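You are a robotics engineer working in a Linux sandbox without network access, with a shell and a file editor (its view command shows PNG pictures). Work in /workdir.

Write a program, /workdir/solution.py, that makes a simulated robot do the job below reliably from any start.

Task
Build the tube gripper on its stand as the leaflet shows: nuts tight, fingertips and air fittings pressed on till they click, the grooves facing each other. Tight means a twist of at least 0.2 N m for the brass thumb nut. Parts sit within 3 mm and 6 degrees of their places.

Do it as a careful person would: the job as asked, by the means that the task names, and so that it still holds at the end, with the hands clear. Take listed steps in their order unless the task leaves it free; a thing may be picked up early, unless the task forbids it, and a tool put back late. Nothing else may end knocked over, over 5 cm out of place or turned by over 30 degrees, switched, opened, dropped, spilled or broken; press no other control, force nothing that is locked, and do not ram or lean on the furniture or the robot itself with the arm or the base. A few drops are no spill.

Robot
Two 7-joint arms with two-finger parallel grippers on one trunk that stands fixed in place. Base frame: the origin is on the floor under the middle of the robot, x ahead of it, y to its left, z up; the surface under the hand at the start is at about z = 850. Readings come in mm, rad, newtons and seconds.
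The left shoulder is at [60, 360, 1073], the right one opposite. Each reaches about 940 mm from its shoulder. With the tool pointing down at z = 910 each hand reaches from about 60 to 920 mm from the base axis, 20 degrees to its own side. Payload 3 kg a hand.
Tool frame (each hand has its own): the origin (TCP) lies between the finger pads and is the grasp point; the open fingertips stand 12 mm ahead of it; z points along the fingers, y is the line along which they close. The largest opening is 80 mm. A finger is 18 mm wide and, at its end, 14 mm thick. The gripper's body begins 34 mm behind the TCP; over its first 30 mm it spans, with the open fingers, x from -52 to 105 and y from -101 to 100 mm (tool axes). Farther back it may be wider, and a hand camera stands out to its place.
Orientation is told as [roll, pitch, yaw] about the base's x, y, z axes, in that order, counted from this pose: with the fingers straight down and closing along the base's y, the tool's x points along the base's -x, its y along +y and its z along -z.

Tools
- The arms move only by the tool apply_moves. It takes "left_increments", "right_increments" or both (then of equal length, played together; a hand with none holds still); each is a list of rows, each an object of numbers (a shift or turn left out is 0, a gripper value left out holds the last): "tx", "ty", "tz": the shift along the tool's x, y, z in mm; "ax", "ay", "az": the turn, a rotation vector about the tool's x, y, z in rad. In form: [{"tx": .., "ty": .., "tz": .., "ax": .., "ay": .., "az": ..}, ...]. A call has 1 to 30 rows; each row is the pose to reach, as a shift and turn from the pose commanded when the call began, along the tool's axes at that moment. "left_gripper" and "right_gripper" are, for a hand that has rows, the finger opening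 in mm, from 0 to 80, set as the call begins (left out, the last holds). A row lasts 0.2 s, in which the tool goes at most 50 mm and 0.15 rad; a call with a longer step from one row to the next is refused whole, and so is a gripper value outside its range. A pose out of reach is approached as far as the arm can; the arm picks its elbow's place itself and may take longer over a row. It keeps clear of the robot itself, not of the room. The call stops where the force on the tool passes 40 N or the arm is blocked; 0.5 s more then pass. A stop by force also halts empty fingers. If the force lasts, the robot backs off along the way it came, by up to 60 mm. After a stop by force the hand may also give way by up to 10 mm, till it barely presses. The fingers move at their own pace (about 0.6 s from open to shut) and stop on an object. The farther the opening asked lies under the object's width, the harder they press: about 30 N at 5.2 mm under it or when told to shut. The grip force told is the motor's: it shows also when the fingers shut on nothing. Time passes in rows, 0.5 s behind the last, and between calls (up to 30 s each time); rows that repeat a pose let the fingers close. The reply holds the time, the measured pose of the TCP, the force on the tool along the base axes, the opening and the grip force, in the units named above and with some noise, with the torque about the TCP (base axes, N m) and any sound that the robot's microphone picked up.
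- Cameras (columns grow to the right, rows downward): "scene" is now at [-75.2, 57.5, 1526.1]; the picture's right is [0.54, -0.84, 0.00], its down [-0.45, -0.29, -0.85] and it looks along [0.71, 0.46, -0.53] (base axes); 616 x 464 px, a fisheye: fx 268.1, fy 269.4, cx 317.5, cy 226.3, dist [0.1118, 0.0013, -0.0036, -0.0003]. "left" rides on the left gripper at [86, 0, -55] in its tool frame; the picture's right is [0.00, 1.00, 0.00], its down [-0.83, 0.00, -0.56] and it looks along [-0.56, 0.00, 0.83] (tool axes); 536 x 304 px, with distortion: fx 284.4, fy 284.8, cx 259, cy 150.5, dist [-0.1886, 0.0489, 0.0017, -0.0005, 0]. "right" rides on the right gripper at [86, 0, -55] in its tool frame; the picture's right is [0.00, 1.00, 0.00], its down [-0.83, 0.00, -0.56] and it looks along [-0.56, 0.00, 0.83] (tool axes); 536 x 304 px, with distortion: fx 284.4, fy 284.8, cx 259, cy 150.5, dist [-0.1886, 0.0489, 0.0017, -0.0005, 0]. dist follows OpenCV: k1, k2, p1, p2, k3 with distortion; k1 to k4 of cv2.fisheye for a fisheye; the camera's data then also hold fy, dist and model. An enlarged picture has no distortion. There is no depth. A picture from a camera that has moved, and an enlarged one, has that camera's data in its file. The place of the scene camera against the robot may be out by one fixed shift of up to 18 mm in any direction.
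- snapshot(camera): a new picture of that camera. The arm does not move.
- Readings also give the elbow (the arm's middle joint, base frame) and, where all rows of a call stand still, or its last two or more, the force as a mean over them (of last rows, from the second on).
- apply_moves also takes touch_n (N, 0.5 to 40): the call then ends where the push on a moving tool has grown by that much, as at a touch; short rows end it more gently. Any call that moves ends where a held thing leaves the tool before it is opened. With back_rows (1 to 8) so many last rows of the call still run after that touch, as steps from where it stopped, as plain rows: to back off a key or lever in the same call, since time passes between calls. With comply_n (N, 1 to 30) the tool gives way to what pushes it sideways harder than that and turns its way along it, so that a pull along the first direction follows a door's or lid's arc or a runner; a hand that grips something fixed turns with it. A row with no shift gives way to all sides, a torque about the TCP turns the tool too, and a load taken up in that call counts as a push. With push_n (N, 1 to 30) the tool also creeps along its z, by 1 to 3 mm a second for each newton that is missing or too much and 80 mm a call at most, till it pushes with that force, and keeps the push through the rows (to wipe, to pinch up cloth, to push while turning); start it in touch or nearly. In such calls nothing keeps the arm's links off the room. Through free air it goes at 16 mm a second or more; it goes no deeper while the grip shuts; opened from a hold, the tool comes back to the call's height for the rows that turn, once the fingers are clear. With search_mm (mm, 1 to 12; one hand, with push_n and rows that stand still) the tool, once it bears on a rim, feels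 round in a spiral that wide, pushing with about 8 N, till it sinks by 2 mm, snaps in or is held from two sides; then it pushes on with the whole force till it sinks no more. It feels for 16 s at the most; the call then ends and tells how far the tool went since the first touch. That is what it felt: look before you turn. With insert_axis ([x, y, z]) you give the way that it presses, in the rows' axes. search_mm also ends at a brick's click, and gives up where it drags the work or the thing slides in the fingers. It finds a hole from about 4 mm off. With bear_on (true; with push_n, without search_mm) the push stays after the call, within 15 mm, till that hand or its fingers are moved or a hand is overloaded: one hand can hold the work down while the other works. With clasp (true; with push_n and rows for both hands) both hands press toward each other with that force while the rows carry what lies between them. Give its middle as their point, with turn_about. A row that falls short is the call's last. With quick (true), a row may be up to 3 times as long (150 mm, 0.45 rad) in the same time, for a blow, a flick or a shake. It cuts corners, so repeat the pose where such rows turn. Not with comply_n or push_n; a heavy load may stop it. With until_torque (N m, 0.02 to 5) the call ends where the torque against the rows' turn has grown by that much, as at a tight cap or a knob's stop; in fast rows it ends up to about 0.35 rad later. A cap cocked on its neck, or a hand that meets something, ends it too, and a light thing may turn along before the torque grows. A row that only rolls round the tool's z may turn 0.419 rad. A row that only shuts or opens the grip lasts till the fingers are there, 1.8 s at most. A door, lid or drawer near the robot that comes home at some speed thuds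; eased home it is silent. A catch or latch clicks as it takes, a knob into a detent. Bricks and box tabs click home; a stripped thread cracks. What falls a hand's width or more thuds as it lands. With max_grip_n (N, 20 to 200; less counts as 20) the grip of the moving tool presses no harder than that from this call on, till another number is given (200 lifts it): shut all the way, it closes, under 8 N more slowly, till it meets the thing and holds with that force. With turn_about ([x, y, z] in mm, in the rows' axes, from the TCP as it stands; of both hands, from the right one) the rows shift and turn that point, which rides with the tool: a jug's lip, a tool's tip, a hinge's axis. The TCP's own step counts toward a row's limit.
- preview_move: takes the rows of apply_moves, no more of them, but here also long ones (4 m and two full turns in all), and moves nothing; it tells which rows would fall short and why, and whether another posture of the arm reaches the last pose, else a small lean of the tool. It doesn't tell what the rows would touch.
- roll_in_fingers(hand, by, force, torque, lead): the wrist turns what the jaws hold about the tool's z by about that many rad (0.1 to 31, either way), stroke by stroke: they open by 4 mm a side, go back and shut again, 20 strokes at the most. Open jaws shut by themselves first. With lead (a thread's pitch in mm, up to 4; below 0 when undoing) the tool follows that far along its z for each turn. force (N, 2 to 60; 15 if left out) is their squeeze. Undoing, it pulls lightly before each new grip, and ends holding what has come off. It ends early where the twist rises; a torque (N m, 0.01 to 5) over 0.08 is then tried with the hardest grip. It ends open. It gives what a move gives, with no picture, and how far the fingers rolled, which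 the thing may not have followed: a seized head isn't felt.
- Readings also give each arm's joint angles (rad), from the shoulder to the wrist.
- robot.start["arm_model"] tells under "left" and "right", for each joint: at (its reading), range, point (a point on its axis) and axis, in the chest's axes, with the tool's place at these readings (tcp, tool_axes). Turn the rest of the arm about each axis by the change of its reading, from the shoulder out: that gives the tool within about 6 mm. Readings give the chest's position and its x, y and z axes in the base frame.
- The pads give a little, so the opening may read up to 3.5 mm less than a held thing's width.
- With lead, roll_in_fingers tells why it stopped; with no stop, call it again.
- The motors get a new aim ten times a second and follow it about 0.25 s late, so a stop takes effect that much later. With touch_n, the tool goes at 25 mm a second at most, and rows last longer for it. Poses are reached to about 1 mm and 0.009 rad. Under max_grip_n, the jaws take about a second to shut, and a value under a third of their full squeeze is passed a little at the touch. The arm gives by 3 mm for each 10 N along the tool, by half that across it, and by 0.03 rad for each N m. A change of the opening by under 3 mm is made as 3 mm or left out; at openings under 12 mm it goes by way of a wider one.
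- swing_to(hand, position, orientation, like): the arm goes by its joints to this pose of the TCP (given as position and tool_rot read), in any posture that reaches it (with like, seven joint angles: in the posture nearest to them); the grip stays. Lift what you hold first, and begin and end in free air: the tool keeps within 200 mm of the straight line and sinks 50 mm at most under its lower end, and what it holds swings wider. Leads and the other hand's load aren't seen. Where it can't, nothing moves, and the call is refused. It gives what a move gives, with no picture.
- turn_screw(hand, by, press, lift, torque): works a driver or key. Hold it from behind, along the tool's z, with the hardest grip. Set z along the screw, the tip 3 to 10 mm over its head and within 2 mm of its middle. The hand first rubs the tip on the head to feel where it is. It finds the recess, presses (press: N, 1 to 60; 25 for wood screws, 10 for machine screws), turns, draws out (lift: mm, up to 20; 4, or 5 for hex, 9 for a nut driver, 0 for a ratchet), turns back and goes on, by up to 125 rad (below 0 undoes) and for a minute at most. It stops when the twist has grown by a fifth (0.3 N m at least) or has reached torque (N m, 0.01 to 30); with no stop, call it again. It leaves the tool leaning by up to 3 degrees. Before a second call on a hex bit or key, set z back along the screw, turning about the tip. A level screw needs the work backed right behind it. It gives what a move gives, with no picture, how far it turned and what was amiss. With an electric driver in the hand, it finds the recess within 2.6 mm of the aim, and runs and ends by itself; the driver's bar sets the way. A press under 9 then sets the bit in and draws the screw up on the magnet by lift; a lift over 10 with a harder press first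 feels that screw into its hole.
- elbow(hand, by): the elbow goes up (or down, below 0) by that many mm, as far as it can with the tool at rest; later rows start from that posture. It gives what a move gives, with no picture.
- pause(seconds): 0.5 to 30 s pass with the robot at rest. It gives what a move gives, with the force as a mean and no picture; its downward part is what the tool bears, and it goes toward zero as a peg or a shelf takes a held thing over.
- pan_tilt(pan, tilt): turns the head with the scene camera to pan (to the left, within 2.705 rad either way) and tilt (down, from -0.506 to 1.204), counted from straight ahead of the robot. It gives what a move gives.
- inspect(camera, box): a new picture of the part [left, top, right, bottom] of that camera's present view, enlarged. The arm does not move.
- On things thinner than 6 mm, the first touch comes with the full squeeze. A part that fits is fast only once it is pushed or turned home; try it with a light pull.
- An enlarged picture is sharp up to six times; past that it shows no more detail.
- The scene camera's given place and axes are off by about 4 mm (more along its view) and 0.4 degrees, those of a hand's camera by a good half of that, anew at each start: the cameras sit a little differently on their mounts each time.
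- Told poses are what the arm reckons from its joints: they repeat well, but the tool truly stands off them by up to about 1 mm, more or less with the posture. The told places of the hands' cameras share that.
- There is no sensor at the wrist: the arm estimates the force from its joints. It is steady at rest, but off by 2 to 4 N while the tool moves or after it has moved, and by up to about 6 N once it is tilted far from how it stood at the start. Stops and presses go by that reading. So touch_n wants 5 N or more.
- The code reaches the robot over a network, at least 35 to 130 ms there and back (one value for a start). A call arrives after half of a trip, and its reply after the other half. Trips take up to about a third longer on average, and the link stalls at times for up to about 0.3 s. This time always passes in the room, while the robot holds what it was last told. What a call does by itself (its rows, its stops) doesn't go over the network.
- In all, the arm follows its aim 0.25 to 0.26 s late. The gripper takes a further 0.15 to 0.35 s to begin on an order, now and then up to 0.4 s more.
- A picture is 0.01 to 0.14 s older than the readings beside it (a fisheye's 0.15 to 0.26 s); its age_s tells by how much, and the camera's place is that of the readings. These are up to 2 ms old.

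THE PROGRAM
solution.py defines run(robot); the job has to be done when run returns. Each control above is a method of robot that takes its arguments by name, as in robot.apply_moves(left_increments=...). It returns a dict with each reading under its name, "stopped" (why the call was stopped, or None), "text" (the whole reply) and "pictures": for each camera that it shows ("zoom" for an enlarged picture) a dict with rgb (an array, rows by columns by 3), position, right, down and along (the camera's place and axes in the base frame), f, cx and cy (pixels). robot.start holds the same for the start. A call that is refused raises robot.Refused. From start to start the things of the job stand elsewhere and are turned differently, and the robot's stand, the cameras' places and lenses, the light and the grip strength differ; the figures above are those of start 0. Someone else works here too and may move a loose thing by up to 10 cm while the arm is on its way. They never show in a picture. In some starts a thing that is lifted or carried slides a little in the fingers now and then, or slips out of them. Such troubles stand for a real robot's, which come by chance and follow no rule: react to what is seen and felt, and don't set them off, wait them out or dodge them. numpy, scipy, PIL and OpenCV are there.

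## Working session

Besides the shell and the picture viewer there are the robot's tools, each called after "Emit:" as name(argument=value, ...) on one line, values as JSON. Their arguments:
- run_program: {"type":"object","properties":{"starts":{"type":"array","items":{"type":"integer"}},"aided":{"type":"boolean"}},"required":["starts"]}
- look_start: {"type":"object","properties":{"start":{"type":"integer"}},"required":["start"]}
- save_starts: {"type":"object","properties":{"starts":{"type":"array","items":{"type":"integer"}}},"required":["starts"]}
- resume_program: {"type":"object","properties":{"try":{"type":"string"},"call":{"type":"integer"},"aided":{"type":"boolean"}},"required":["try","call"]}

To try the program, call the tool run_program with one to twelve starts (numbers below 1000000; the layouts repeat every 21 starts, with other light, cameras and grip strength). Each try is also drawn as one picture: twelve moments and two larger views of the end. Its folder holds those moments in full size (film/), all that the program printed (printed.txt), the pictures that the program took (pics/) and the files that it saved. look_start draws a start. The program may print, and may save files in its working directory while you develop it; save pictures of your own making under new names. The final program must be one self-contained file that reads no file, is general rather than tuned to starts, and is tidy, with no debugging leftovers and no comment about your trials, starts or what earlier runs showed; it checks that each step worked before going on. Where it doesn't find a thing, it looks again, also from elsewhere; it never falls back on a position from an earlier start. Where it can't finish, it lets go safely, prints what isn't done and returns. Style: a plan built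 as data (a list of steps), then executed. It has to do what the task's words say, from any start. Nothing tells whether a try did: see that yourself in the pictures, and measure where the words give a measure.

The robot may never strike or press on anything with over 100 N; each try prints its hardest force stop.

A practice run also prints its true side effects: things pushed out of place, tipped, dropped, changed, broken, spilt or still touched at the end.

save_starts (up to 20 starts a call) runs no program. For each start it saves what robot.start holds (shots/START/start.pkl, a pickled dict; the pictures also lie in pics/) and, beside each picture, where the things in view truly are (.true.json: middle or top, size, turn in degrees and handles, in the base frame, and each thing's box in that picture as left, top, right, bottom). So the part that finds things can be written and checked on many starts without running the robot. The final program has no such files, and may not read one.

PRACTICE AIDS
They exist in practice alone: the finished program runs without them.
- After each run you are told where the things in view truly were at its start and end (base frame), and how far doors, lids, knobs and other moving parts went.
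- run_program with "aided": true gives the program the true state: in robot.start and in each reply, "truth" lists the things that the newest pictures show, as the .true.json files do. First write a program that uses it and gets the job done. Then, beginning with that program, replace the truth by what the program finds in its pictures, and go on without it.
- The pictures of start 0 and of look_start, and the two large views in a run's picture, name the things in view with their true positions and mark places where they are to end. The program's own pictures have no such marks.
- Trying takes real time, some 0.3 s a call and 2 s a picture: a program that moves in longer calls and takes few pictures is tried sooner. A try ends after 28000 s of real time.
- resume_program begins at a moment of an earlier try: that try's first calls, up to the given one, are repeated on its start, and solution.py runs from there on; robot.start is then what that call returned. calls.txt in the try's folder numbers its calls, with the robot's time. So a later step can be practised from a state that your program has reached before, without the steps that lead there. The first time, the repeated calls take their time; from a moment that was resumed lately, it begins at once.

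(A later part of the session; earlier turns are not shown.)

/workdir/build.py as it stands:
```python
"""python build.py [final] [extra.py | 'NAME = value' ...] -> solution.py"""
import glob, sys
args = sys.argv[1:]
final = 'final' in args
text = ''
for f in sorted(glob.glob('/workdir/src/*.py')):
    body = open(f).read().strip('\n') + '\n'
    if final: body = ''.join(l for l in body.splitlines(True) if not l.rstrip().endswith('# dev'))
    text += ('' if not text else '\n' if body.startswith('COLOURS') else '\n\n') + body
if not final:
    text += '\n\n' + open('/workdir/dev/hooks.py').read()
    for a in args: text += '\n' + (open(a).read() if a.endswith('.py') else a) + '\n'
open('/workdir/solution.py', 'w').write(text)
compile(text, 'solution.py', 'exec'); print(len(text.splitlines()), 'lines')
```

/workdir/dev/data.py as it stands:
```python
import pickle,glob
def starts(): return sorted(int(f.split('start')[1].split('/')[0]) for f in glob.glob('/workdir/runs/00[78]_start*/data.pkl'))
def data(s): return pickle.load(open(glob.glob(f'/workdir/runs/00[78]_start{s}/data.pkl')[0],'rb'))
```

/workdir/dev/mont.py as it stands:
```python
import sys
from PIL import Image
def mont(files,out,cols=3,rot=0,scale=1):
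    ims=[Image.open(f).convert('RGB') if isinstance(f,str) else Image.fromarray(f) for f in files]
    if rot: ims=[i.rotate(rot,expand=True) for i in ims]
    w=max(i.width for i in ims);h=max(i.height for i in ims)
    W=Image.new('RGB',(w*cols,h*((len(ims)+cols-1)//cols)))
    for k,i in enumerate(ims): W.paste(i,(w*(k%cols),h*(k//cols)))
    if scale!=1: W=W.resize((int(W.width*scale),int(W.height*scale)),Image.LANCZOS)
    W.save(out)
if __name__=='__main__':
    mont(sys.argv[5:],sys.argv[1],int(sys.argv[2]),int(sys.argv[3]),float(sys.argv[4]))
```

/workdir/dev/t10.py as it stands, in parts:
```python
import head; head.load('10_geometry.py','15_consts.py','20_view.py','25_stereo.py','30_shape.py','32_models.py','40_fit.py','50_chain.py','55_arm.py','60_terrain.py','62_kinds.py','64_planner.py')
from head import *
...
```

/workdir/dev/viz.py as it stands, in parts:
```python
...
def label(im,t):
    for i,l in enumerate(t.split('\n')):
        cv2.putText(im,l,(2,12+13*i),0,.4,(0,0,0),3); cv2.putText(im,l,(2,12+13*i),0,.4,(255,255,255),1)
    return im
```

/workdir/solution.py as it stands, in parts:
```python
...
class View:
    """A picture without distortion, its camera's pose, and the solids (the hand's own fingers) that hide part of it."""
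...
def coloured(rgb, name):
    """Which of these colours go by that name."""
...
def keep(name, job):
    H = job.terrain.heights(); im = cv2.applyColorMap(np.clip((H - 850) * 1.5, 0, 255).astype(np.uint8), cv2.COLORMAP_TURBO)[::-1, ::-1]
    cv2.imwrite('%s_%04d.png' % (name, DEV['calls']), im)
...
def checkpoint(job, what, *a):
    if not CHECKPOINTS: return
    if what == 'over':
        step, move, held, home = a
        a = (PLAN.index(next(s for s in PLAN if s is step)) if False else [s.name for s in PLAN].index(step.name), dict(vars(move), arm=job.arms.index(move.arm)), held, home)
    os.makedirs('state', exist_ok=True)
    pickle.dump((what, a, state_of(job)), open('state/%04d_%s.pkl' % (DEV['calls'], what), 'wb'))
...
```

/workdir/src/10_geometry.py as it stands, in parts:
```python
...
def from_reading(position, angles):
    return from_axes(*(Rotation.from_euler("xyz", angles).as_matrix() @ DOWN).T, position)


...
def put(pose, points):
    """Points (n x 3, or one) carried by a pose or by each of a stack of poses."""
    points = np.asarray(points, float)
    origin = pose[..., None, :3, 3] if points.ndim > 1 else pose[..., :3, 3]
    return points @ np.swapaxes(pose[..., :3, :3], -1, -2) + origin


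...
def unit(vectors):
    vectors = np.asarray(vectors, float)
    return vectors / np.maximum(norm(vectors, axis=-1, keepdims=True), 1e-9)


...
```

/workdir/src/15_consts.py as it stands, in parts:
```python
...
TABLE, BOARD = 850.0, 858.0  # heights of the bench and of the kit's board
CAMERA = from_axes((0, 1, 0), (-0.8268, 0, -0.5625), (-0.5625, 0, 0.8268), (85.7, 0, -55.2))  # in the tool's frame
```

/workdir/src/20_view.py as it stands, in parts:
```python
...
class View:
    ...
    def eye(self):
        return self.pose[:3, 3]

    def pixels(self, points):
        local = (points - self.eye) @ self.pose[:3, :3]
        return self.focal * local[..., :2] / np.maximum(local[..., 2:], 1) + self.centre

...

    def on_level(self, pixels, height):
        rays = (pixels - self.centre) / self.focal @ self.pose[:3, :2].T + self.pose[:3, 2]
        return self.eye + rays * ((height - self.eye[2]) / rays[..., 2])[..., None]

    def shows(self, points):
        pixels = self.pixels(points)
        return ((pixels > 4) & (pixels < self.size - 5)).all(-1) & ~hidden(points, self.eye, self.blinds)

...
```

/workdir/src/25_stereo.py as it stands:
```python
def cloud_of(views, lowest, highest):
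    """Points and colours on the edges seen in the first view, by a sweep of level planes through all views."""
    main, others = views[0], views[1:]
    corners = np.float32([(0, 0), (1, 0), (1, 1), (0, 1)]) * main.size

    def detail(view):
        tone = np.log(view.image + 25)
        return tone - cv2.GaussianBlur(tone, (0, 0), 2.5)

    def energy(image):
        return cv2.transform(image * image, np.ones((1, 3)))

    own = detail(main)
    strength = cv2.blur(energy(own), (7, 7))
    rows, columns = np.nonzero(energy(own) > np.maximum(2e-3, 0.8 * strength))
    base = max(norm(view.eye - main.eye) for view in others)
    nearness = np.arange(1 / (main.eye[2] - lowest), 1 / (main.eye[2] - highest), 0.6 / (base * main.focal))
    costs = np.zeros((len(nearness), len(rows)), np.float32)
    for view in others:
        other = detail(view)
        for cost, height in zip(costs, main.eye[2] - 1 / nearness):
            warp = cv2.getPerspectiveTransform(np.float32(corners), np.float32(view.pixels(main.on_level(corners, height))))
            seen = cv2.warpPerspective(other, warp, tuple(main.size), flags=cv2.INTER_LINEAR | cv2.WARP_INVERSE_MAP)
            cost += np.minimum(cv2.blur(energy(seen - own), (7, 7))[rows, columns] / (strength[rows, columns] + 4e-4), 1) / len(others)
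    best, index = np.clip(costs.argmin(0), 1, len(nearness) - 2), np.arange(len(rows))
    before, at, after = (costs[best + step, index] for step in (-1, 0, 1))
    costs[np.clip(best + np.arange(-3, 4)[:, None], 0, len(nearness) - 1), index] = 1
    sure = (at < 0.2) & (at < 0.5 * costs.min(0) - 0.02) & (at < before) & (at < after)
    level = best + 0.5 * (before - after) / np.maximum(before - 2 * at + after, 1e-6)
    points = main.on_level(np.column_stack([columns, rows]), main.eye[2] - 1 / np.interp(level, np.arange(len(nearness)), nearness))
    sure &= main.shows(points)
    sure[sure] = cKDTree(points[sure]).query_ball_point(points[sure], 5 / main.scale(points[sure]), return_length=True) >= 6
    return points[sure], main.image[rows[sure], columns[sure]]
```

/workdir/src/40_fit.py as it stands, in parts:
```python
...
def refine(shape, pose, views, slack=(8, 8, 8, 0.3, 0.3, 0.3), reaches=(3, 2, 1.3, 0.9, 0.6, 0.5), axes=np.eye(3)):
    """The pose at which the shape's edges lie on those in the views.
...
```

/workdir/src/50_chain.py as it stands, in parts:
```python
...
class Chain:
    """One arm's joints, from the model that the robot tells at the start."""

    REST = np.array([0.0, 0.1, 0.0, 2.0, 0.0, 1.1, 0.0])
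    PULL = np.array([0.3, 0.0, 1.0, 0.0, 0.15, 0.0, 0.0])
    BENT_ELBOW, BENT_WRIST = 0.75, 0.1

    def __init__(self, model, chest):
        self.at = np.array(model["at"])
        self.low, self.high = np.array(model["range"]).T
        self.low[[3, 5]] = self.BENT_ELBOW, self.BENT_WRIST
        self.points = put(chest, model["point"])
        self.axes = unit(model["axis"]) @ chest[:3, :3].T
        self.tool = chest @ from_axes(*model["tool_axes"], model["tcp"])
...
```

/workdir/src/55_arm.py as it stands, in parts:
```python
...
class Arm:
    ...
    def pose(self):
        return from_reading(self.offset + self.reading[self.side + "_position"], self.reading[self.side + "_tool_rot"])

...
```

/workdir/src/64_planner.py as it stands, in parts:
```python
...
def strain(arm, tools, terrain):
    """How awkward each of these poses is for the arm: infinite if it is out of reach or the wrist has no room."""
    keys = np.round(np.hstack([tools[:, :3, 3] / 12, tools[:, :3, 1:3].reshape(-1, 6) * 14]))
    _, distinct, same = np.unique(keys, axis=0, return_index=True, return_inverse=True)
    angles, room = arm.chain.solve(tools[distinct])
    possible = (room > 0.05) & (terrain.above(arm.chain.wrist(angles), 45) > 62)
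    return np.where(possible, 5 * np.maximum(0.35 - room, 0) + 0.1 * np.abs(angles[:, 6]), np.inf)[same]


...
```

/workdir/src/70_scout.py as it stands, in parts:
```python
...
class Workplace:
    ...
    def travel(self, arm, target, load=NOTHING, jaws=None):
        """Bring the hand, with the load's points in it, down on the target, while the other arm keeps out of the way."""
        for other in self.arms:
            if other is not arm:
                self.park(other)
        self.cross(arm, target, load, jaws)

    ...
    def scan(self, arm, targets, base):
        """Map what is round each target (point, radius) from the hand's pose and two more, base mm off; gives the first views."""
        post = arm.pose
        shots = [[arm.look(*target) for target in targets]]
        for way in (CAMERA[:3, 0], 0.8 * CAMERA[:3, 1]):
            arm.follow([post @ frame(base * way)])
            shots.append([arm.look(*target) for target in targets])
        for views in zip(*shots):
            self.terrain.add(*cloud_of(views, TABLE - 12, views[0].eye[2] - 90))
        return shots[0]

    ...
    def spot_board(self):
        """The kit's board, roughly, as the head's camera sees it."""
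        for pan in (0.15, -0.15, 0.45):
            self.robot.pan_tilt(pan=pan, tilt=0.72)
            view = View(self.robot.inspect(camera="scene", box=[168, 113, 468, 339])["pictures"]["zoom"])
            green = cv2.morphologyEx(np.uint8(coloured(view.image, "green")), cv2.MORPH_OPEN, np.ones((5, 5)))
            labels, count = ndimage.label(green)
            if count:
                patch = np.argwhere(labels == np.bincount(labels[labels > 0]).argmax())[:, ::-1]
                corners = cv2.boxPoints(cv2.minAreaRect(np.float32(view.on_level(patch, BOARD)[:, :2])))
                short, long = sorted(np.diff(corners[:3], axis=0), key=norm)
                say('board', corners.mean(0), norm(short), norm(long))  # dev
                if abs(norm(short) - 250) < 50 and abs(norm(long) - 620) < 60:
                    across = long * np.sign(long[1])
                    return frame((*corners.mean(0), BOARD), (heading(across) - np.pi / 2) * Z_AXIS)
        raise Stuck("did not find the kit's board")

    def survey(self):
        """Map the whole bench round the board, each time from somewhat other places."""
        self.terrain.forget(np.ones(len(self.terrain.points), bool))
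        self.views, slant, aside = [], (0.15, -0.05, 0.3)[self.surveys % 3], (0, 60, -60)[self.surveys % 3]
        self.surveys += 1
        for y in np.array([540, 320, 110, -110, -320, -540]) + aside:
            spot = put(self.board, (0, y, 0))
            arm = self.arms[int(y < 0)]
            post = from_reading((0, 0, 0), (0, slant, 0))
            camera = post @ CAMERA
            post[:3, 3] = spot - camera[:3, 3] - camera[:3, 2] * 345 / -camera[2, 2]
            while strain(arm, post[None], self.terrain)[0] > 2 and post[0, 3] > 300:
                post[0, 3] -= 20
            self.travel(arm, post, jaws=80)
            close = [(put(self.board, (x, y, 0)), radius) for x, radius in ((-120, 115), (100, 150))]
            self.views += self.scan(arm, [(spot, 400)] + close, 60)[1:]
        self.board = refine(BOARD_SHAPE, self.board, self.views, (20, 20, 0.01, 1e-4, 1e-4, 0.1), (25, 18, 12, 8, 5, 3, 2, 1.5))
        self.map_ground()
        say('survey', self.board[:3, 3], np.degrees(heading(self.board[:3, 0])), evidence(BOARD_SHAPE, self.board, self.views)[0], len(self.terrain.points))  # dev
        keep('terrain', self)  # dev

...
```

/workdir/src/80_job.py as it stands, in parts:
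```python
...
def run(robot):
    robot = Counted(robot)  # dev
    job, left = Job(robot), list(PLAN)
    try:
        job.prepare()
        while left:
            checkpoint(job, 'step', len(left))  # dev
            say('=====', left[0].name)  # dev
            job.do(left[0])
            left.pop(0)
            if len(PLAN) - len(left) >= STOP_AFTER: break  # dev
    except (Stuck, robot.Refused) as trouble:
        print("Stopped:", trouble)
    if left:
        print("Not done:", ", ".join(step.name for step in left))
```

Emit:
run_program(starts=[0])

```text
start 0: the program ran to its end; ended at 13 s after 16 calls; force stops 0; side effects: none; picture: runs/010_start0/film.png
truly, at the start (base frame, mm): service stand middle [782.0, 154.0, 873.0], turned -89.0 degrees; gripper body middle [840.0, 390.0, 891.0], turned -22.0 degrees; gripper finger middle [609.0, 423.0, 877.0], turned 99.0 degrees; jaw sensor middle [739.0, -145.0, 879.0], turned -31.0 degrees; gripper finger middle [660.0, 144.0, 885.0], turned 121.0 degrees; jaw sensor middle [619.0, -85.0, 871.0], turned -56.0 degrees; grooved fingertip middle [786.0, -53.0, 869.0], turned -79.0 degrees; brass thumb nut middle [798.0, -124.0, 866.0], turned 55.0 degrees; air fitting middle [683.0, 88.0, 865.0], turned 68.0 degrees; grooved fingertip middle [761.0, 18.0, 869.0], turned -174.0 degrees; brass thumb nut middle [879.0, 154.0, 866.0], turned 101.0 degrees; air fitting middle [850.0, -146.0, 865.0], turned -94.0 degrees
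truly, at the end (base frame, mm): service stand middle [782.0, 154.0, 873.0], turned -89.0 degrees; gripper body middle [840.0, 390.0, 891.0], turned -22.0 degrees; gripper finger middle [609.0, 423.0, 877.0], turned 99.0 degrees; jaw sensor middle [739.0, -145.0, 879.0], turned -31.0 degrees; gripper finger middle [660.0, 144.0, 885.0], turned 121.0 degrees; jaw sensor middle [619.0, -85.0, 871.0], turned -56.0 degrees; grooved fingertip middle [786.0, -53.0, 869.0], turned -79.0 degrees; brass thumb nut middle [798.0, -124.0, 866.0], turned 55.0 degrees; air fitting middle [683.0, 88.0, 865.0], turned 68.0 degrees; grooved fingertip middle [761.0, 18.0, 869.0], turned -174.0 degrees; brass thumb nut middle [879.0, 154.0, 866.0], turned 101.0 degrees; air fitting middle [850.0, -146.0, 865.0], turned -94.0 degrees; blank tube middle [671.0, 626.0, 905.0], turned -90.0 degrees; sample tube middle [671.0, 678.0, 905.0], turned -90.0 degrees
  12    10s board [775.86 297.79] 259.77 338.23
  14    11s board [772.16 298.35] 259.38 332.75
  16    13s board [782.42  -9.87] 265.8 298.53
Stopped: did not find the kit's board
Not done: body on the stand, right finger, left finger, right thumb nut, left thumb nut, right fingertip, left fingertip, right air fitting, left air fitting, right jaw sensor, left jaw sensor
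```

```bash
cd /workdir; ls runs/010_start0/pics; python dev/mont.py /tmp/a.png 2 0 1 $(ls runs/010_start0/pics/*zoom*.png | tail -3)
```

```text
000_left.json
000_left.png
000_right.json
000_right.png
000_scene.json
000_scene.png
007_zoom.json
007_zoom.png
008_zoom.json
008_zoom.png
010_zoom.json
010_zoom.png
011_zoom.json
011_zoom.png
013_zoom.json
013_zoom.png
016_zoom.json
016_zoom.png
018_zoom.json
018_zoom.png
```

View /tmp/a.png

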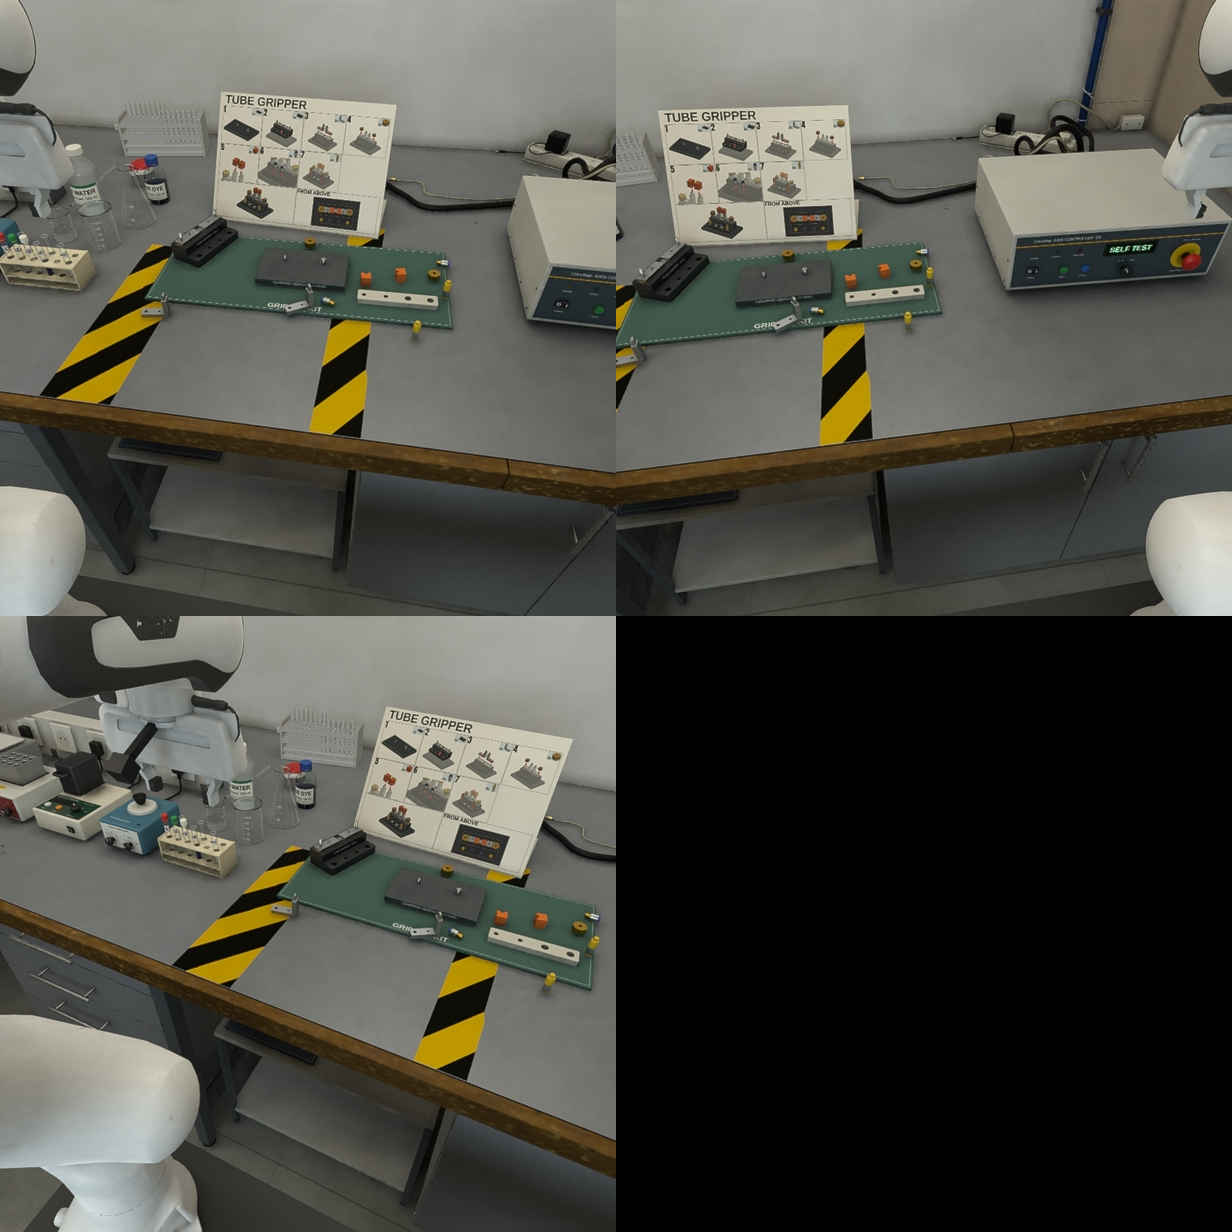

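```bash
cd /workdir; python - <<'E'
s=open('/workdir/src/70_scout.py').read()
a=s.index("            self.robot.pan_tilt(pan=pan"); b=s.index("                corners = cv2.boxPoints")
s=s[:a]+'''            self.robot.pan_tilt(pan=pan, tilt=0.66)
            view = View(self.robot.inspect(camera="scene", box=[188, 126, 448, 326])["pictures"]["zoom"])
            grey = np.median(view.image, axis=(0, 1))
            green = ndimage.binary_opening(coloured(view.image * grey.mean() / grey, "green"), iterations=2)
            labels = ndimage.label(ndimage.binary_dilation(green, iterations=14))[0] * green
            if green.any():
                patch = np.argwhere(labels == np.bincount(labels[green]).argmax())[:, ::-1]
'''+s[b:]
open('/workdir/src/70_scout.py','w').write(s)
E
python build.py 'STOP_AFTER=4'; cd dev; python - <<'E'
import sys; sys.path.insert(0,'/workdir')
from solution import *
from data import *
from mont import mont
ims=[]
for s in starts():
    im=cv2.GaussianBlur(data(s)['scene'][0]['rgb'][110:310,188:448].astype(np.float32),(0,0),.7); g=np.median(im,axis=(0,1)); w=im*g.mean()/g
    m=coloured(w,'green'); hsv=cv2.cvtColor(np.float32(w/255),cv2.COLOR_RGB2HSV)[ndimage.binary_erosion(m,iterations=2)]
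    print(s,g.round(),np.percentile(hsv,(2,98),axis=0).round(2).tolist())
    im[m]=(255,0,255); ims.append(im.astype(np.uint8))
mont(ims,'/tmp/a.png',5)
E
```

```text
1460 lines
1 [109. 112. 109.] [[166.16, 0.22, 0.26], [171.95, 0.29, 0.36]]
2 [102. 103.  99.] [[155.86, 0.22, 0.24], [167.25, 0.28, 0.34]]
5 [118. 118. 113.] [[158.32, 0.21, 0.28], [164.02, 0.28, 0.4]]
6 [124. 125. 118.] [[160.72, 0.22, 0.31], [168.06, 0.28, 0.41]]
7 [99. 98. 96.] [[159.04, 0.23, 0.26], [164.22, 0.28, 0.34]]
8 [105. 108. 111.] [[159.21, 0.22, 0.28], [168.05, 0.29, 0.36]]
9 [97. 97. 98.] [[159.81, 0.22, 0.24], [171.33, 0.3, 0.32]]
10 [130. 130. 132.] [[158.48, 0.22, 0.31], [162.53, 0.27, 0.44]]
11 [99. 98. 92.] [[159.64, 0.22, 0.24], [168.56, 0.28, 0.33]]
12 [119. 117. 112.] [[162.98, 0.21, 0.29], [169.38, 0.28, 0.4]]
13 [103. 110. 109.] [[160.79, 0.22, 0.26], [169.6, 0.29, 0.35]]
15 [121. 124. 125.] [[160.7, 0.22, 0.32], [164.39, 0.28, 0.42]]
16 [118. 110. 101.] [[158.09, 0.22, 0.27], [165.87, 0.28, 0.36]]
18 [104. 104. 100.] [[160.1, 0.22, 0.26], [169.68, 0.29, 0.34]]
```

View /tmp/a.png

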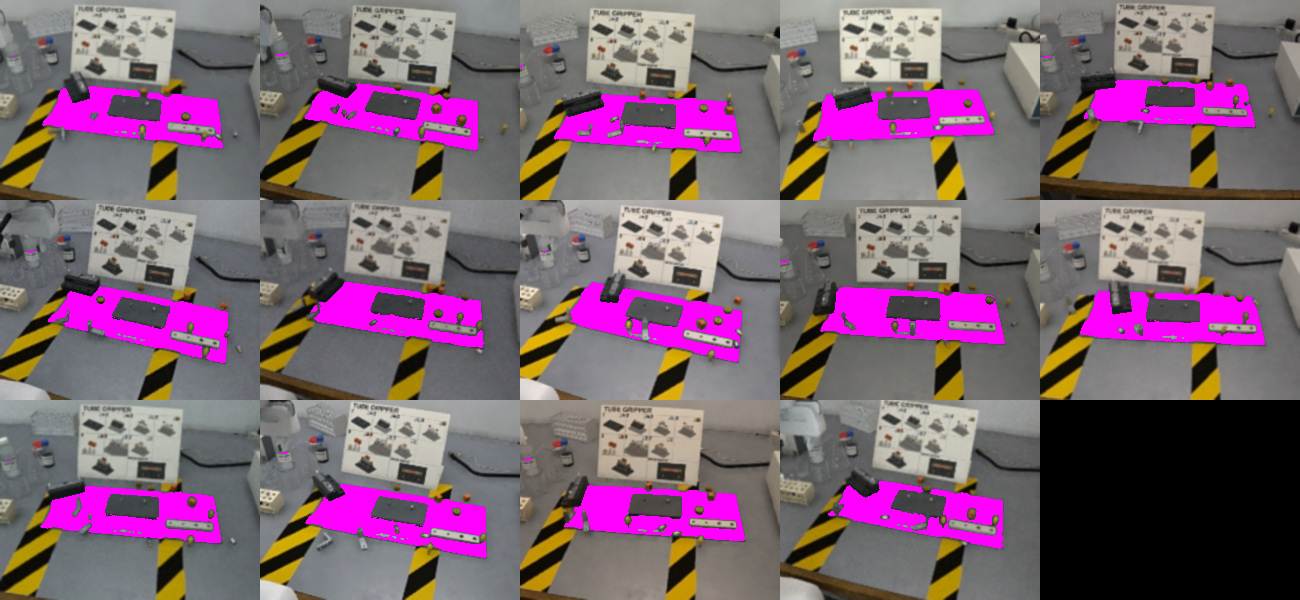

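Emit:
run_program(starts=[0])

```text
start 0: the program ran to its end; ended at 17 s after 24 calls; force stops 0; side effects: none; picture: runs/011_start0/film.png
truly, at the start (base frame, mm): service stand middle [782.0, 154.0, 873.0], turned -89.0 degrees; gripper body middle [840.0, 390.0, 891.0], turned -22.0 degrees; gripper finger middle [609.0, 423.0, 877.0], turned 99.0 degrees; jaw sensor middle [739.0, -145.0, 879.0], turned -31.0 degrees; gripper finger middle [660.0, 144.0, 885.0], turned 121.0 degrees; jaw sensor middle [619.0, -85.0, 871.0], turned -56.0 degrees; grooved fingertip middle [786.0, -53.0, 869.0], turned -79.0 degrees; brass thumb nut middle [798.0, -124.0, 866.0], turned 55.0 degrees; air fitting middle [683.0, 88.0, 865.0], turned 68.0 degrees; grooved fingertip middle [761.0, 18.0, 869.0], turned -174.0 degrees; brass thumb nut middle [879.0, 154.0, 866.0], turned 101.0 degrees; air fitting middle [850.0, -146.0, 865.0], turned -94.0 degrees
truly, at the end (base frame, mm): service stand middle [782.0, 154.0, 873.0], turned -89.0 degrees; gripper body middle [840.0, 390.0, 891.0], turned -22.0 degrees; gripper finger middle [609.0, 423.0, 877.0], turned 99.0 degrees; jaw sensor middle [739.0, -145.0, 879.0], turned -31.0 degrees; gripper finger middle [660.0, 144.0, 885.0], turned 121.0 degrees; jaw sensor middle [619.0, -85.0, 871.0], turned -56.0 degrees; grooved fingertip middle [786.0, -53.0, 869.0], turned -79.0 degrees; brass thumb nut middle [798.0, -124.0, 866.0], turned 55.0 degrees; air fitting middle [683.0, 88.0, 865.0], turned 68.0 degrees; grooved fingertip middle [761.0, 18.0, 869.0], turned -174.0 degrees; brass thumb nut middle [879.0, 154.0, 866.0], turned 101.0 degrees; air fitting middle [850.0, -146.0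, 865.0], turned -94.0 degrees; sample tube middle [671.0, 678.0, 905.0], turned -90.0 degrees; glass test tube middle [697.0, 677.0, 905.0], turned -90.0 degrees; blank tube middle [671.0, 626.0, 905.0], turned -90.0 degrees; cream tube rack middle [685.0, 690.0, 881.0], turned -90.0 degrees
  12    10s board [777.76 152.34] 264.72 627.9
  24    17s by way of home
Stopped: found no clear way for the arm
Not done: body on the stand, right finger, left finger, right thumb nut, left thumb nut, right fingertip, left fingertip, right air fitting, left air fitting, right jaw sensor, left jaw sensor
```

```bash
cd /workdir; python - <<'E'
s=open('/workdir/src/80_job.py').read()
s=s.replace('''        print("Stopped:", trouble)
''','''        print("Stopped:", trouble)
        checkpoint(job, 'stuck'); keep('stuck', job)  # dev
''')
open('/workdir/src/80_job.py','w').write(s)
E
python build.py 'STOP_AFTER=4'; ls runs/011_start0/pics | tail -20 | tr '\n' ' '; cat runs/011_start0/pics/018_zoom.json | head -c 600; python - <<'E'
from solution import *
import json,glob
from PIL import Image
sys.path.insert(0,'dev'); from mont import mont
fs=sorted(glob.glob('runs/011_start0/pics/*zoom.png'))[-9:]
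mont(fs,'/tmp/a.png',3,180)
E
```

```text
1461 lines
013_zoom.json 013_zoom.png 016_zoom.json 016_zoom.png 017_zoom.json 017_zoom.png 018_zoom.json 018_zoom.png 020_zoom.json 020_zoom.png 021_zoom.json 021_zoom.png 022_zoom.json 022_zoom.png 024_zoom.json 024_zoom.png 025_zoom.json 025_zoom.png 026_zoom.json 026_zoom.png {"position": [607.6, 692.9, 1203.8], "right": [-0.0016, 1.0, -0.0013], "down": [0.9005, 0.0019, 0.4349], "along": [0.4349, -0.0004, -0.9005], "f": 374.7, "cx": 264.8, "cy": 71.7, "age_s": 0.118}
```

View /tmp/a.png

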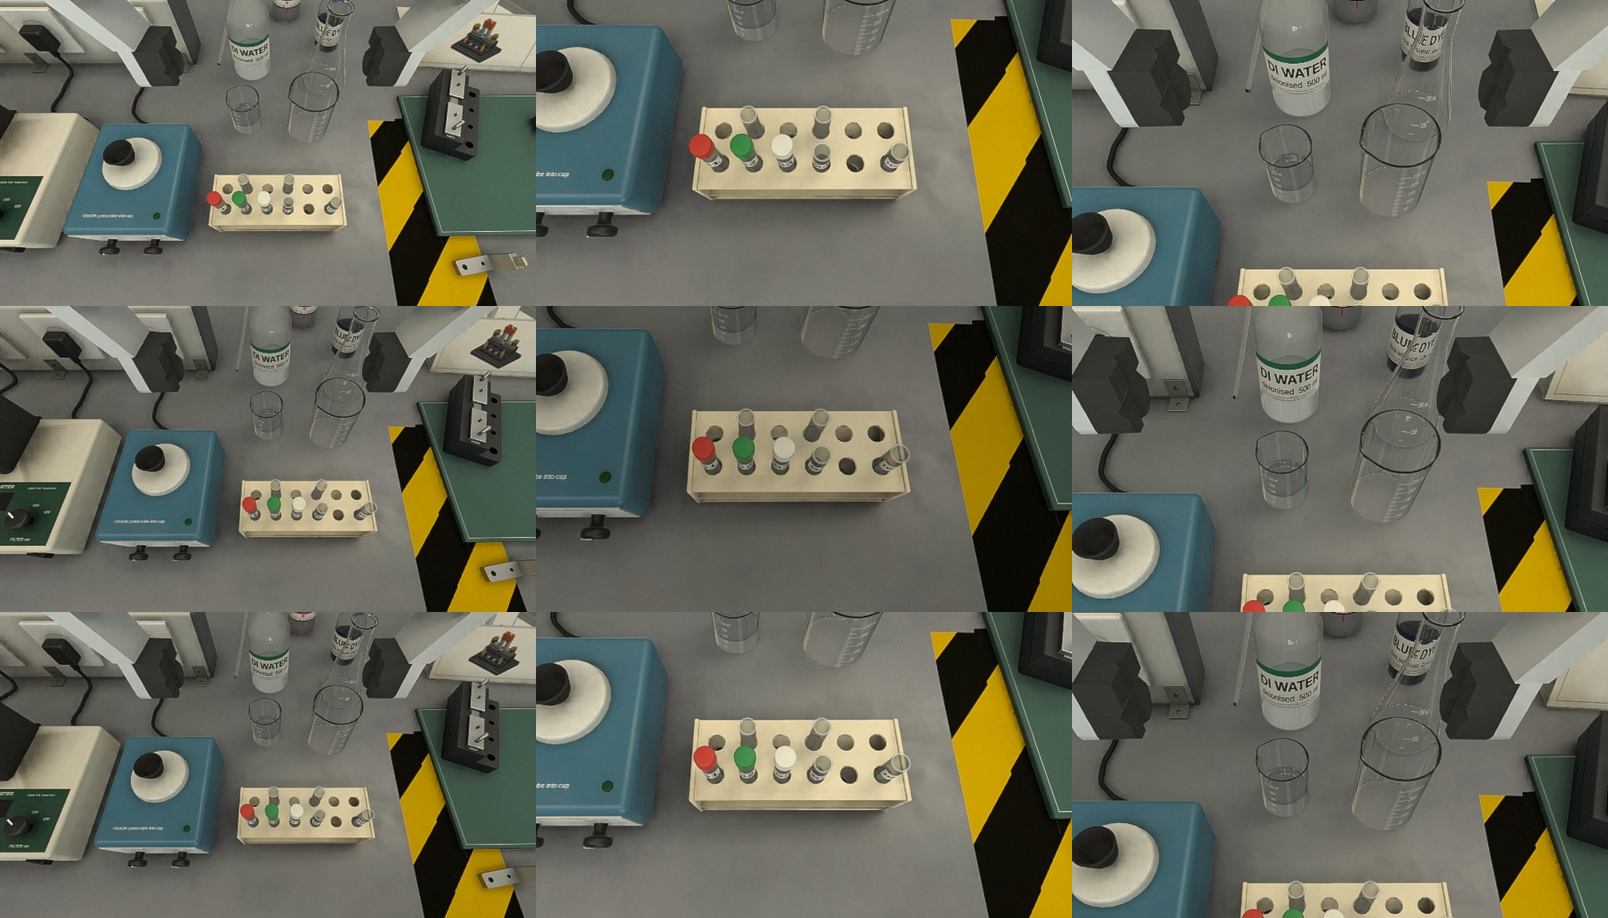

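```bash
cd /workdir; python - <<'E'
def sub(f,a,b):
    s=open('/workdir/src/'+f).read(); assert a in s,(f,a); open('/workdir/src/'+f,'w').write(s.replace(a,b))
sub('20_view.py','''    def on_level(self, pixels, height):
        rays = (pixels - self.centre) / self.focal @ self.pose[:3, :2].T + self.pose[:3, 2]
''','''    def rays(self, pixels):
        return (pixels - self.centre) / self.focal @ self.pose[:3, :2].T + self.pose[:3, 2]

    def on_level(self, pixels, height):
        rays = self.rays(pixels)
''')
sub('25_stereo.py','''def cloud_of(views, lowest, highest):
    """Points and colours on the edges seen in the first view, by a sweep of level planes through all views."""''','''def cloud_of(views, near, far):
    """Points and colours on the edges seen in the first view, by a sweep of planes from near to far through all views."""''')
sub('25_stereo.py','np.arange(1 / (main.eye[2] - lowest), 1 / (main.eye[2] - highest), ','np.arange(1 / far, 1 / near, ')
sub('25_stereo.py','''        for cost, height in zip(costs, main.eye[2] - 1 / nearness):
            warp = cv2.getPerspectiveTransform(np.float32(corners), np.float32(view.pixels(main.on_level(corners, height))))''','''        for cost, depth in zip(costs, 1 / nearness):
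            warp = cv2.getPerspectiveTransform(np.float32(corners), np.float32(view.pixels(main.eye + depth * main.rays(corners))))''')
sub('25_stereo.py','''    points = main.on_level(np.column_stack([columns, rows]), main.eye[2] - 1 / np.interp(level, np.arange(len(nearness)), nearness))
    sure &= main.shows(points)''','''    points = main.eye + main.rays(np.column_stack([columns, rows])) / np.interp(level, np.arange(len(nearness)), nearness)[:, None]
    sure &= main.shows(points) & (points[:, 2] > TABLE - 10)''')
sub('50_chain.py','BENT_ELBOW, BENT_WRIST = 0.75, 0.1','BENT_ELBOW, BENT_WRIST = 0.35, -0.3')
sub('64_planner.py','''    possible = (room > 0.05)''','''    room = np.minimum(room, (angles - arm.chain.low)[:, [3, 5]].min(1) - 0.35)
    possible = (room > 0.05)''')
sub('70_scout.py','cloud_of(views, TABLE - 12, views[0].eye[2] - 90)','cloud_of(views, 0.45 * (views[0].eye[2] - TABLE), 3 * (views[0].eye[2] - TABLE))')
s=open('/workdir/src/70_scout.py').read()
a=s.index("        self.views, slant, aside"); b=s.index("        self.board = refine(BOARD")
s=s[:a]+'''        self.views, aside = [], (0, 70, -70)[self.surveys % 3]
        self.surveys += 1
        for y, x, slant in ((520, -350, -0.3), (170, -350, -0.3), (110, -200, 0.1), (320, -200, 0.1),
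                            (-520, -350, -0.3), (-170, -350, -0.3), (-110, -200, 0.1), (-320, -200, 0.1)):
            arm, post = self.arms[int(y < 0)], from_reading((0, 0, 0), (0, slant, 0))
            post[:3, 3] = put(self.board, (x, y + aside, 345)) - put(post, CAMERA[:3, 3])
            while strain(arm, post[None], self.terrain)[0] > 1 and post[0, 3] > 350:
                post[:3, 3] += 20 * unit(arm.home[:3, 3] - post[:3, 3])
            self.travel(arm, post, jaws=80)
            if slant < 0:
                self.scan(arm, [(put(self.board, (0, y, 0)), 500)], 60)
            else:
                self.views += self.scan(arm, [(put(self.board, (x, y, 0)), radius) for x, radius in ((-130, 115), (90, 150))], 60)
'''+s[b:]
open('/workdir/src/70_scout.py','w').write(s)
E
python build.py 'STOP_AFTER=4'
```

```text
1465 lines
```

Emit:
run_program(starts=[0])

```text
start 0: the program ran to its end; ended at 325 s after 222 calls; force stops 0; side effects: none; picture: runs/012_start0/film.png
truly, at the start (base frame, mm): service stand middle [782.0, 154.0, 873.0], turned -89.0 degrees; gripper body middle [840.0, 390.0, 891.0], turned -22.0 degrees; gripper finger middle [609.0, 423.0, 877.0], turned 99.0 degrees; jaw sensor middle [739.0, -145.0, 879.0], turned -31.0 degrees; gripper finger middle [660.0, 144.0, 885.0], turned 121.0 degrees; jaw sensor middle [619.0, -85.0, 871.0], turned -56.0 degrees; grooved fingertip middle [786.0, -53.0, 869.0], turned -79.0 degrees; brass thumb nut middle [798.0, -124.0, 866.0], turned 55.0 degrees; air fitting middle [683.0, 88.0, 865.0], turned 68.0 degrees; grooved fingertip middle [761.0, 18.0, 869.0], turned -174.0 degrees; brass thumb nut middle [879.0, 154.0, 866.0], turned 101.0 degrees; air fitting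 middle [850.0, -146.0, 865.0], turned -94.0 degrees
truly, at the end (base frame, mm): service stand middle [782.0, 154.0, 873.0], turned -89.0 degrees; gripper body middle [777.0, 155.0, 908.0], turned -89.0 degrees; gripper finger middle [614.0, 314.0, 859.0], turned 90.0 degrees; jaw sensor middle [739.0, -145.0, 879.0], turned -31.0 degrees; gripper finger middle [794.0, 116.0, 949.0], turned -89.0 degrees; jaw sensor middle [619.0, -85.0, 871.0], turned -56.0 degrees; grooved fingertip middle [786.0, -53.0, 869.0], turned -79.0 degrees; brass thumb nut middle [798.0, -123.0, 866.0], turned 55.0 degrees; air fitting middle [698.0, 82.0, 865.0], turned -21.0 degrees; grooved fingertip middle [761.0, 18.0, 869.0], turned -174.0 degrees; brass thumb nut middle [879.0, 154.0, 866.0], turned 101.0 degrees; air fitting middle [851.0, -146.0, 865.0], turned -13.0 degrees; gripper leaflet middle [1053.0, 203.0, 983.0], turned -94.0 degrees; bottle cap middle [1040.0, 585.0, 968.0], turned -105.0 degrees; gripper kit board middle [774.0, 154.0, 860.0], turned -89.0 degrees; dye bottle middle [1040.0, 585.0, 911.0], turned -105.0 degrees
4(0.54), [661.0, 145.0]), (np.float64(0.25), [615.0, 313.0]), (np.float64(0.25), [979.0, 391.0]), (np.float64(0.24), [628.0, -100.0]), (np.float64(0.24), [821.0, 234.0])]
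 158   228s examine left finger share 0.70 score 100 col 1.00 at [659.9 145.  886.8] up [0.   0.01 1.  ] low 859.6
 158   228s move left final width 10 tcp in part [ 5.  0. 35.] pick [  -0. -149.] put [-0.  0.] to [793. 147. 920.] up [0. 0. 1.] cpu 52 mem 488
 162   234s pregrasp finger share 0.70 score 98 col 1.00 at [658.4 144.2 883.3] up [0.01 0.01 1.  ] low 856.1 d [-1.5  -0.75 -3.47] [ 0.   0.1 -0.5] deg
 166   239s descent None [-0.6  -0.76 -0.2 ]
 167   240s gap 9.6 10 30.1
 180   259s examine left finger share 0.75 score 120 col 1.00 at [666.  129.2 886.8] up [-0.01 -0.    1.  ] low 859.6
 180   259s move left final width 10 tcp in part [ 5.  0. 35.] pick [   1. -145.] put [-0.  0.] to [793. 147. 920.] up [0. 0. 1.] cpu 55 mem 488
 184   264s pregrasp finger share 0.79 score 126 col 1.00 at [665.7 128.7 884.3] up [-0.    0.01  1.  ] low 857.1 d [-0.31 -0.5  -2.52] [-0.3  0.8 -0. ] deg
 188   270s descent None [ 0.43 -0.42  0.6 ]
 189   271s gap 9.6 10 29.9
 194   279s in hand finger share 0.88 score 150 col 1.00 at [ 792.6  118.9 1011.1] up [0.01 0.01 1.  ] low 983.9 d [-0.24 -0.   -0.22] [-0.1 -0.5  0. ] deg
 195   279s work service stand share 0.73 score 362 col 1.00 at [781.3 156.1 898.4] up [-0.  0.  1.] low 857.4 d [ 0.96 -1.45 -0.1 ] [ 0.1 -0.   0.9] deg
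 197   281s in hand finger share 0.91 score 159 col 1.00 at [794.7 117.5 972.2] up [-0.  0.  1.] low 945.1 d [ 0.01 -0.15 -0.13] [-0.1  0.2  0. ] deg
 198   281s work service stand share 0.74 score 354 col 1.00 at [781.2 156.1 898.7] up [-0.  0.  1.] low 857.4 d [-0.14  0.02  0.33] [ 0.1 -0.1  0. ] deg
 202   288s lower None [-0.21 -0.23  0.57] [0.2 1.4 5.2]
 204   291s ===== left finger
 204   291s likely finger [(np.float64(0.29), [625.0, 269.0]), (np.float64(0.25), [978.0, 391.0]), (np.float64(0.25), [615.0, 313.0]), (np.float64(0.23), [719.0, -326.0]), (np.float64(0.22), [680.0, 635.0])]
 213   312s examine left finger share 0.41 score 2 col 1.00 at [617.3 269.3 862.1] up [-0.05  0.85 -0.52] low 845.4 UNSURE
 222   324s examine left finger share 0.57 score 58 col 1.00 at [978.4 392.9 881.7] up [ 0.02 -0.67  0.74] low 855.5
Stopped: found no way to take the finger
Not done: left finger, right thumb nut, left thumb nut, right fingertip, left fingertip, right air fitting, left air fitting, right jaw sensor, left jaw sensor
```

```bash
cd /workdir; sed 's/np.float64//g' runs/012_start0/printed.txt | head -60 | cut -c1-230; ls runs/012_start0 runs/012_start0/fits | tr '\n' ' '
```

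```text
  12    11s board [778.36 152.27] 265.13 627.46
  73    76s survey [772.71 153.   858.  ] 0.34 0.61 133564
  74    83s CROSS None [ 0.52 -0.74 -0.59  2.29 -0.38  1.51  0.09] [-0.2  -0.58 -0.07  2.3  -0.04  1.42 -0.26]
  84    96s examine left service stand share 0.63 score 145 col 1.00 at [780.2 155.6 873.3] up [ 0.01 -0.01  1.  ] low 858.2
  84    96s ===== body on the stand
  84    96s likely gripper body [((0.8), [840.0, 392.0]), ((0.18), [1110.0, -249.0]), ((0.18), [687.0, 172.0]), ((0.17), [694.0, -42.0]), ((0.17), [1113.0, -231.0])]
  93   110s examine left gripper body share 0.75 score 452 col 1.00 at [839.1 391.4 891.3] up [-0.  0.  1.] low 858.0
solution.py:1437: RuntimeWarning: invalid value encountered in arccos
  ang = lambda T: np.degrees([np.arccos(-T[2, 2]) * np.sign(T[2, 0] + 1e-6), heading(-T[:3, 0])]).round()
  93   110s move left final width 42.5 tcp in part [-0. 16. 34.] pick [  0. -22.] put [ nan -90.] to [777. 155. 875.] up [ 0. -0.  1.] cpu 23 mem 484
  97   116s pregrasp gripper body share 0.72 score 343 col 1.00 at [840.  391.1 889.5] up [-0. -0.  1.] low 856.4 d [ 0.88 -0.32 -1.81] [-0.3 -0.  -0.2] deg
 101   122s descent None [0.07 0.31 0.26]
 102   124s gap 44.1 42.5 30.2
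 106   130s in hand gripper body share 0.84 score 316 col 1.00 at [777.5 155.6 966.5] up [-0.  0.  1.] low 933.2 d [-0.08  0.15  0.21] [ 0.1 -0.3  0.1] deg
 107   130s work service stand share 0.92 score 24 col 1.00 at [780.3 157.5 871.3] up [0. 0. 1.] low 857.5 d [ 0.19  2.   -1.98] [-0.  -0.  -0.2] deg
 109   132s in hand gripper body share 0.84 score 318 col 1.00 at [776.  157.1 925.4] up [-0. -0.  1.] low 892.2 d [0.09 0.   0.11] [-0.2 -0.1  0. ] deg
 110   132s work service stand share 0.86 score 20 col 1.00 at [780.4 157.5 871.4] up [0. 0. 1.] low 857.5 d [0.11 0.   0.06] [ 0.  -0.  -0.1] deg
 114   136s lower stopped in row 5 (left hand): the force on the tool changed by as much as was asked; the commanded pose now lies on the row's line, as far along as the tool got [-0.11 -2.21 11.5 ] [ 1.7 -2.3 -5.5]
 115   141s search [-0.11 -2.11  0.7 ] time: 141.1
left_position: [793.1, 154.5, 907.6]
left_tool_rot: [-0.002, 0.005, -1.555]
left_wrist_force: [1.9, -0.5, -2.3]
left_mean force: [0.73, -2.22, 1.08]
left_torque: [-0.01, 0.13, -0.07]
left_finger_gap: 44.1
left_grasp_force: 30.3
left_joint angles: [0.131, 0.878, 0.222, 1.171, -0.195, 1.11
 117   144s ===== right finger
 117   144s likely finger [((0.71), [609.0, 423.0]), ((0.54), [661.0, 145.0]), ((0.25), [979.0, 391.0]), ((0.24), [628.0, -100.0]), ((0.23), [719.0, -326.0])]
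 126   164s examine left finger share 0.80 score 134 col 1.00 at [608.3 423.5 878.2] up [-0.01  0.01  1.  ] low 850.9
 126   164s move left final width 18 tcp in part [ 5.  0. 32.] pick [  1. 100.] put [ -0. -90.] to [793. 147. 920.] up [0. 0. 1.] cpu 35 mem 484
 131   176s pregrasp finger share 0.78 score 83 col 1.00 at [607.8 423.9 876.6] up [0.01 0.   1.  ] low 849.5 d [-0.55  0.44 -1.6 ] [ 1.  -0.5  0. ] deg
 135   182s descent None [-0.41 -0.32  0.32]
 136   183s gap 17.7 18 29.4
 139   187s CROSS stopped in row 6 (left hand): the held thing left the tool; the commanded pose is now the measured one [ 0.1   0.22 -0.08  2.01  0.02  0.93  1.05] [ 0.27  0.8   0.04  1.01 -0.03  1.33 -1.27]
 149   205s examine left finger share 0.36 score -15 col 1.00 at [617.3 435.  860.6] up [0.02 1.   0.08] low 849.6 UNSURE
 149   205s likely finger [((0.54), [661.0, 145.0]), ((0.25), [615.0, 313.0]), ((0.25), [979.0, 391.0]), ((0.24), [628.0, -100.0]), ((0.24), [821.0, 234.0])]
 158   228s examine left finger share 0.70 score 100 col 1.00 at [659.9 145.  886.8] up [0.   0.01 1.  ] low 859.6
 158   228s move left final width 10 tcp in part [ 5.  0. 35.] pick [  -0. -149.] put [-0.  0.] to [793. 147. 920.] up [0. 0. 1.] cpu 52 mem 488
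 162   234s pregrasp finger share 0.70 score 98 col 1.00 at [658.4 144.2 883.3] up [0.01 0.01 1.  ] low 856.1 d [-1.5  -0.75 -3.47] [ 0.   0.1 -0.5] deg
 166   239s descent None [-0.6  -0.76 -0.2 ]
 167   240s gap 9.6 10 30.1
 180   259s examine left finger share 0.75 score 120 col 1.00 at [666.  129.2 886.8] up [-0.01 -0.    1.  ] low 859.6
 180   259s move left final width 10 tcp in part [ 5.  0. 35.] pick [   1. -145.] put [-0.  0.] to [793. 147. 920.] up [0. 0. 1.] cpu 55 mem 488
 184   264s pregrasp finger share 0.79 score 126 col 1.00 at [665.7 128.7 884.3] up [-0.    0.01  1.  ] low 857.1 d [-0.31 -0.5  -2.52] [-0.3  0.8 -0. ] deg
 188   270s descent None [ 0.43 -0.42  0.6 ]
 189   271s gap 9.6 10 29.9
 194   279s in hand finger share 0.88 score 150 col 1.00 at [ 792.6  118.9 1011.1] up [0.01 0.01 1.  ] low 983.9 d [-0.24 -0.   -0.22] [-0.1 -0.5  0. ] deg
 195   279s work service stand share 0.73 score 362 col 1.00 at [781.3 156.1 898.4] up [-0.  0.  1.] low 857.4 d [ 0.96 -1.45 -0.1 ] [ 0.1 -0.   0.9] deg
 197   281s in hand finger share 0.91 score 159 col 1.00 at [794.7 117.5 972.2] up [-0.  0.  1.] low 945.1 d [ 0.01 -0.15 -0.13] [-0.1  0.2  0. ] deg
 198   281s work service stand share 0.74 score 354 col 1.00 at [781.2 156.1 898.7] up [-0.  0.  1.] low 857.4 d [-0.14  0.02  0.33] [ 0.1 -0.1  0. ] deg
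 202   288s lower None [-0.21 -0.23  0.57] [0.2 1.4 5.2]
 204   291s ===== left finger
 204   291s likely finger [((0.29), [625.0, 269.0]), ((0.25), [978.0, 391.0]), ((0.25), [615.0, 313.0]), ((0.23), [719.0, -326.0]), ((0.22), [680.0, 635.0])]
 213   312s examine left finger share 0.41 score 2 col 1.00 at [617.3 269.3 862.1] up [-0.05  0.85 -0.52] low 845.4 UNSURE
 222   324s examine left finger share 0.57 score 58 col 1.00 at [978.4 392.9 881.7] up [ 0.02 -0.67  0.74] low 855.5
Stopped: found no way to take the finger
Not done: left finger, right thumb nut, left thumb nut, right fingertip, left fingertip, right air fitting, left air fitting, right jaw sensor, left jaw sensor
runs/012_start0: calls.txt film film.png fits pics printed.txt solution.py state stuck_0222.png terrain_0073.png  runs/012_start0/fits: 0084_examine.jpg 0093_examine.jpg 0093_examine.pkl 0097_pregrasp.jpg 0097_pregrasp.pkl 0106_in.jpg 0106_in.pkl 0107_work.jpg 0109_in.jpg 0109_in.pkl 0110_work.jpg 0126_examine.jpg 0126_examine.pkl 0131_pregrasp.jpg 0131_pregrasp.pkl 0149_examine.jpg 0149_examine.pkl 0158_examine.jpg 0158_examine.pkl 0162_pregrasp.jpg 0162_pregrasp.pkl 0180_examine.jpg 0180_examine.pkl 0184_pregrasp.jpg 0184_pregrasp.pkl 0194_in.jpg 0194_in.pkl 0195_work.jpg 0197_in.jpg 0197_in.pkl 0198_work.jpg 0213_examine.jpg 0213_examine.pkl 0222_examine.jpg 0222_examine.pkl 
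```

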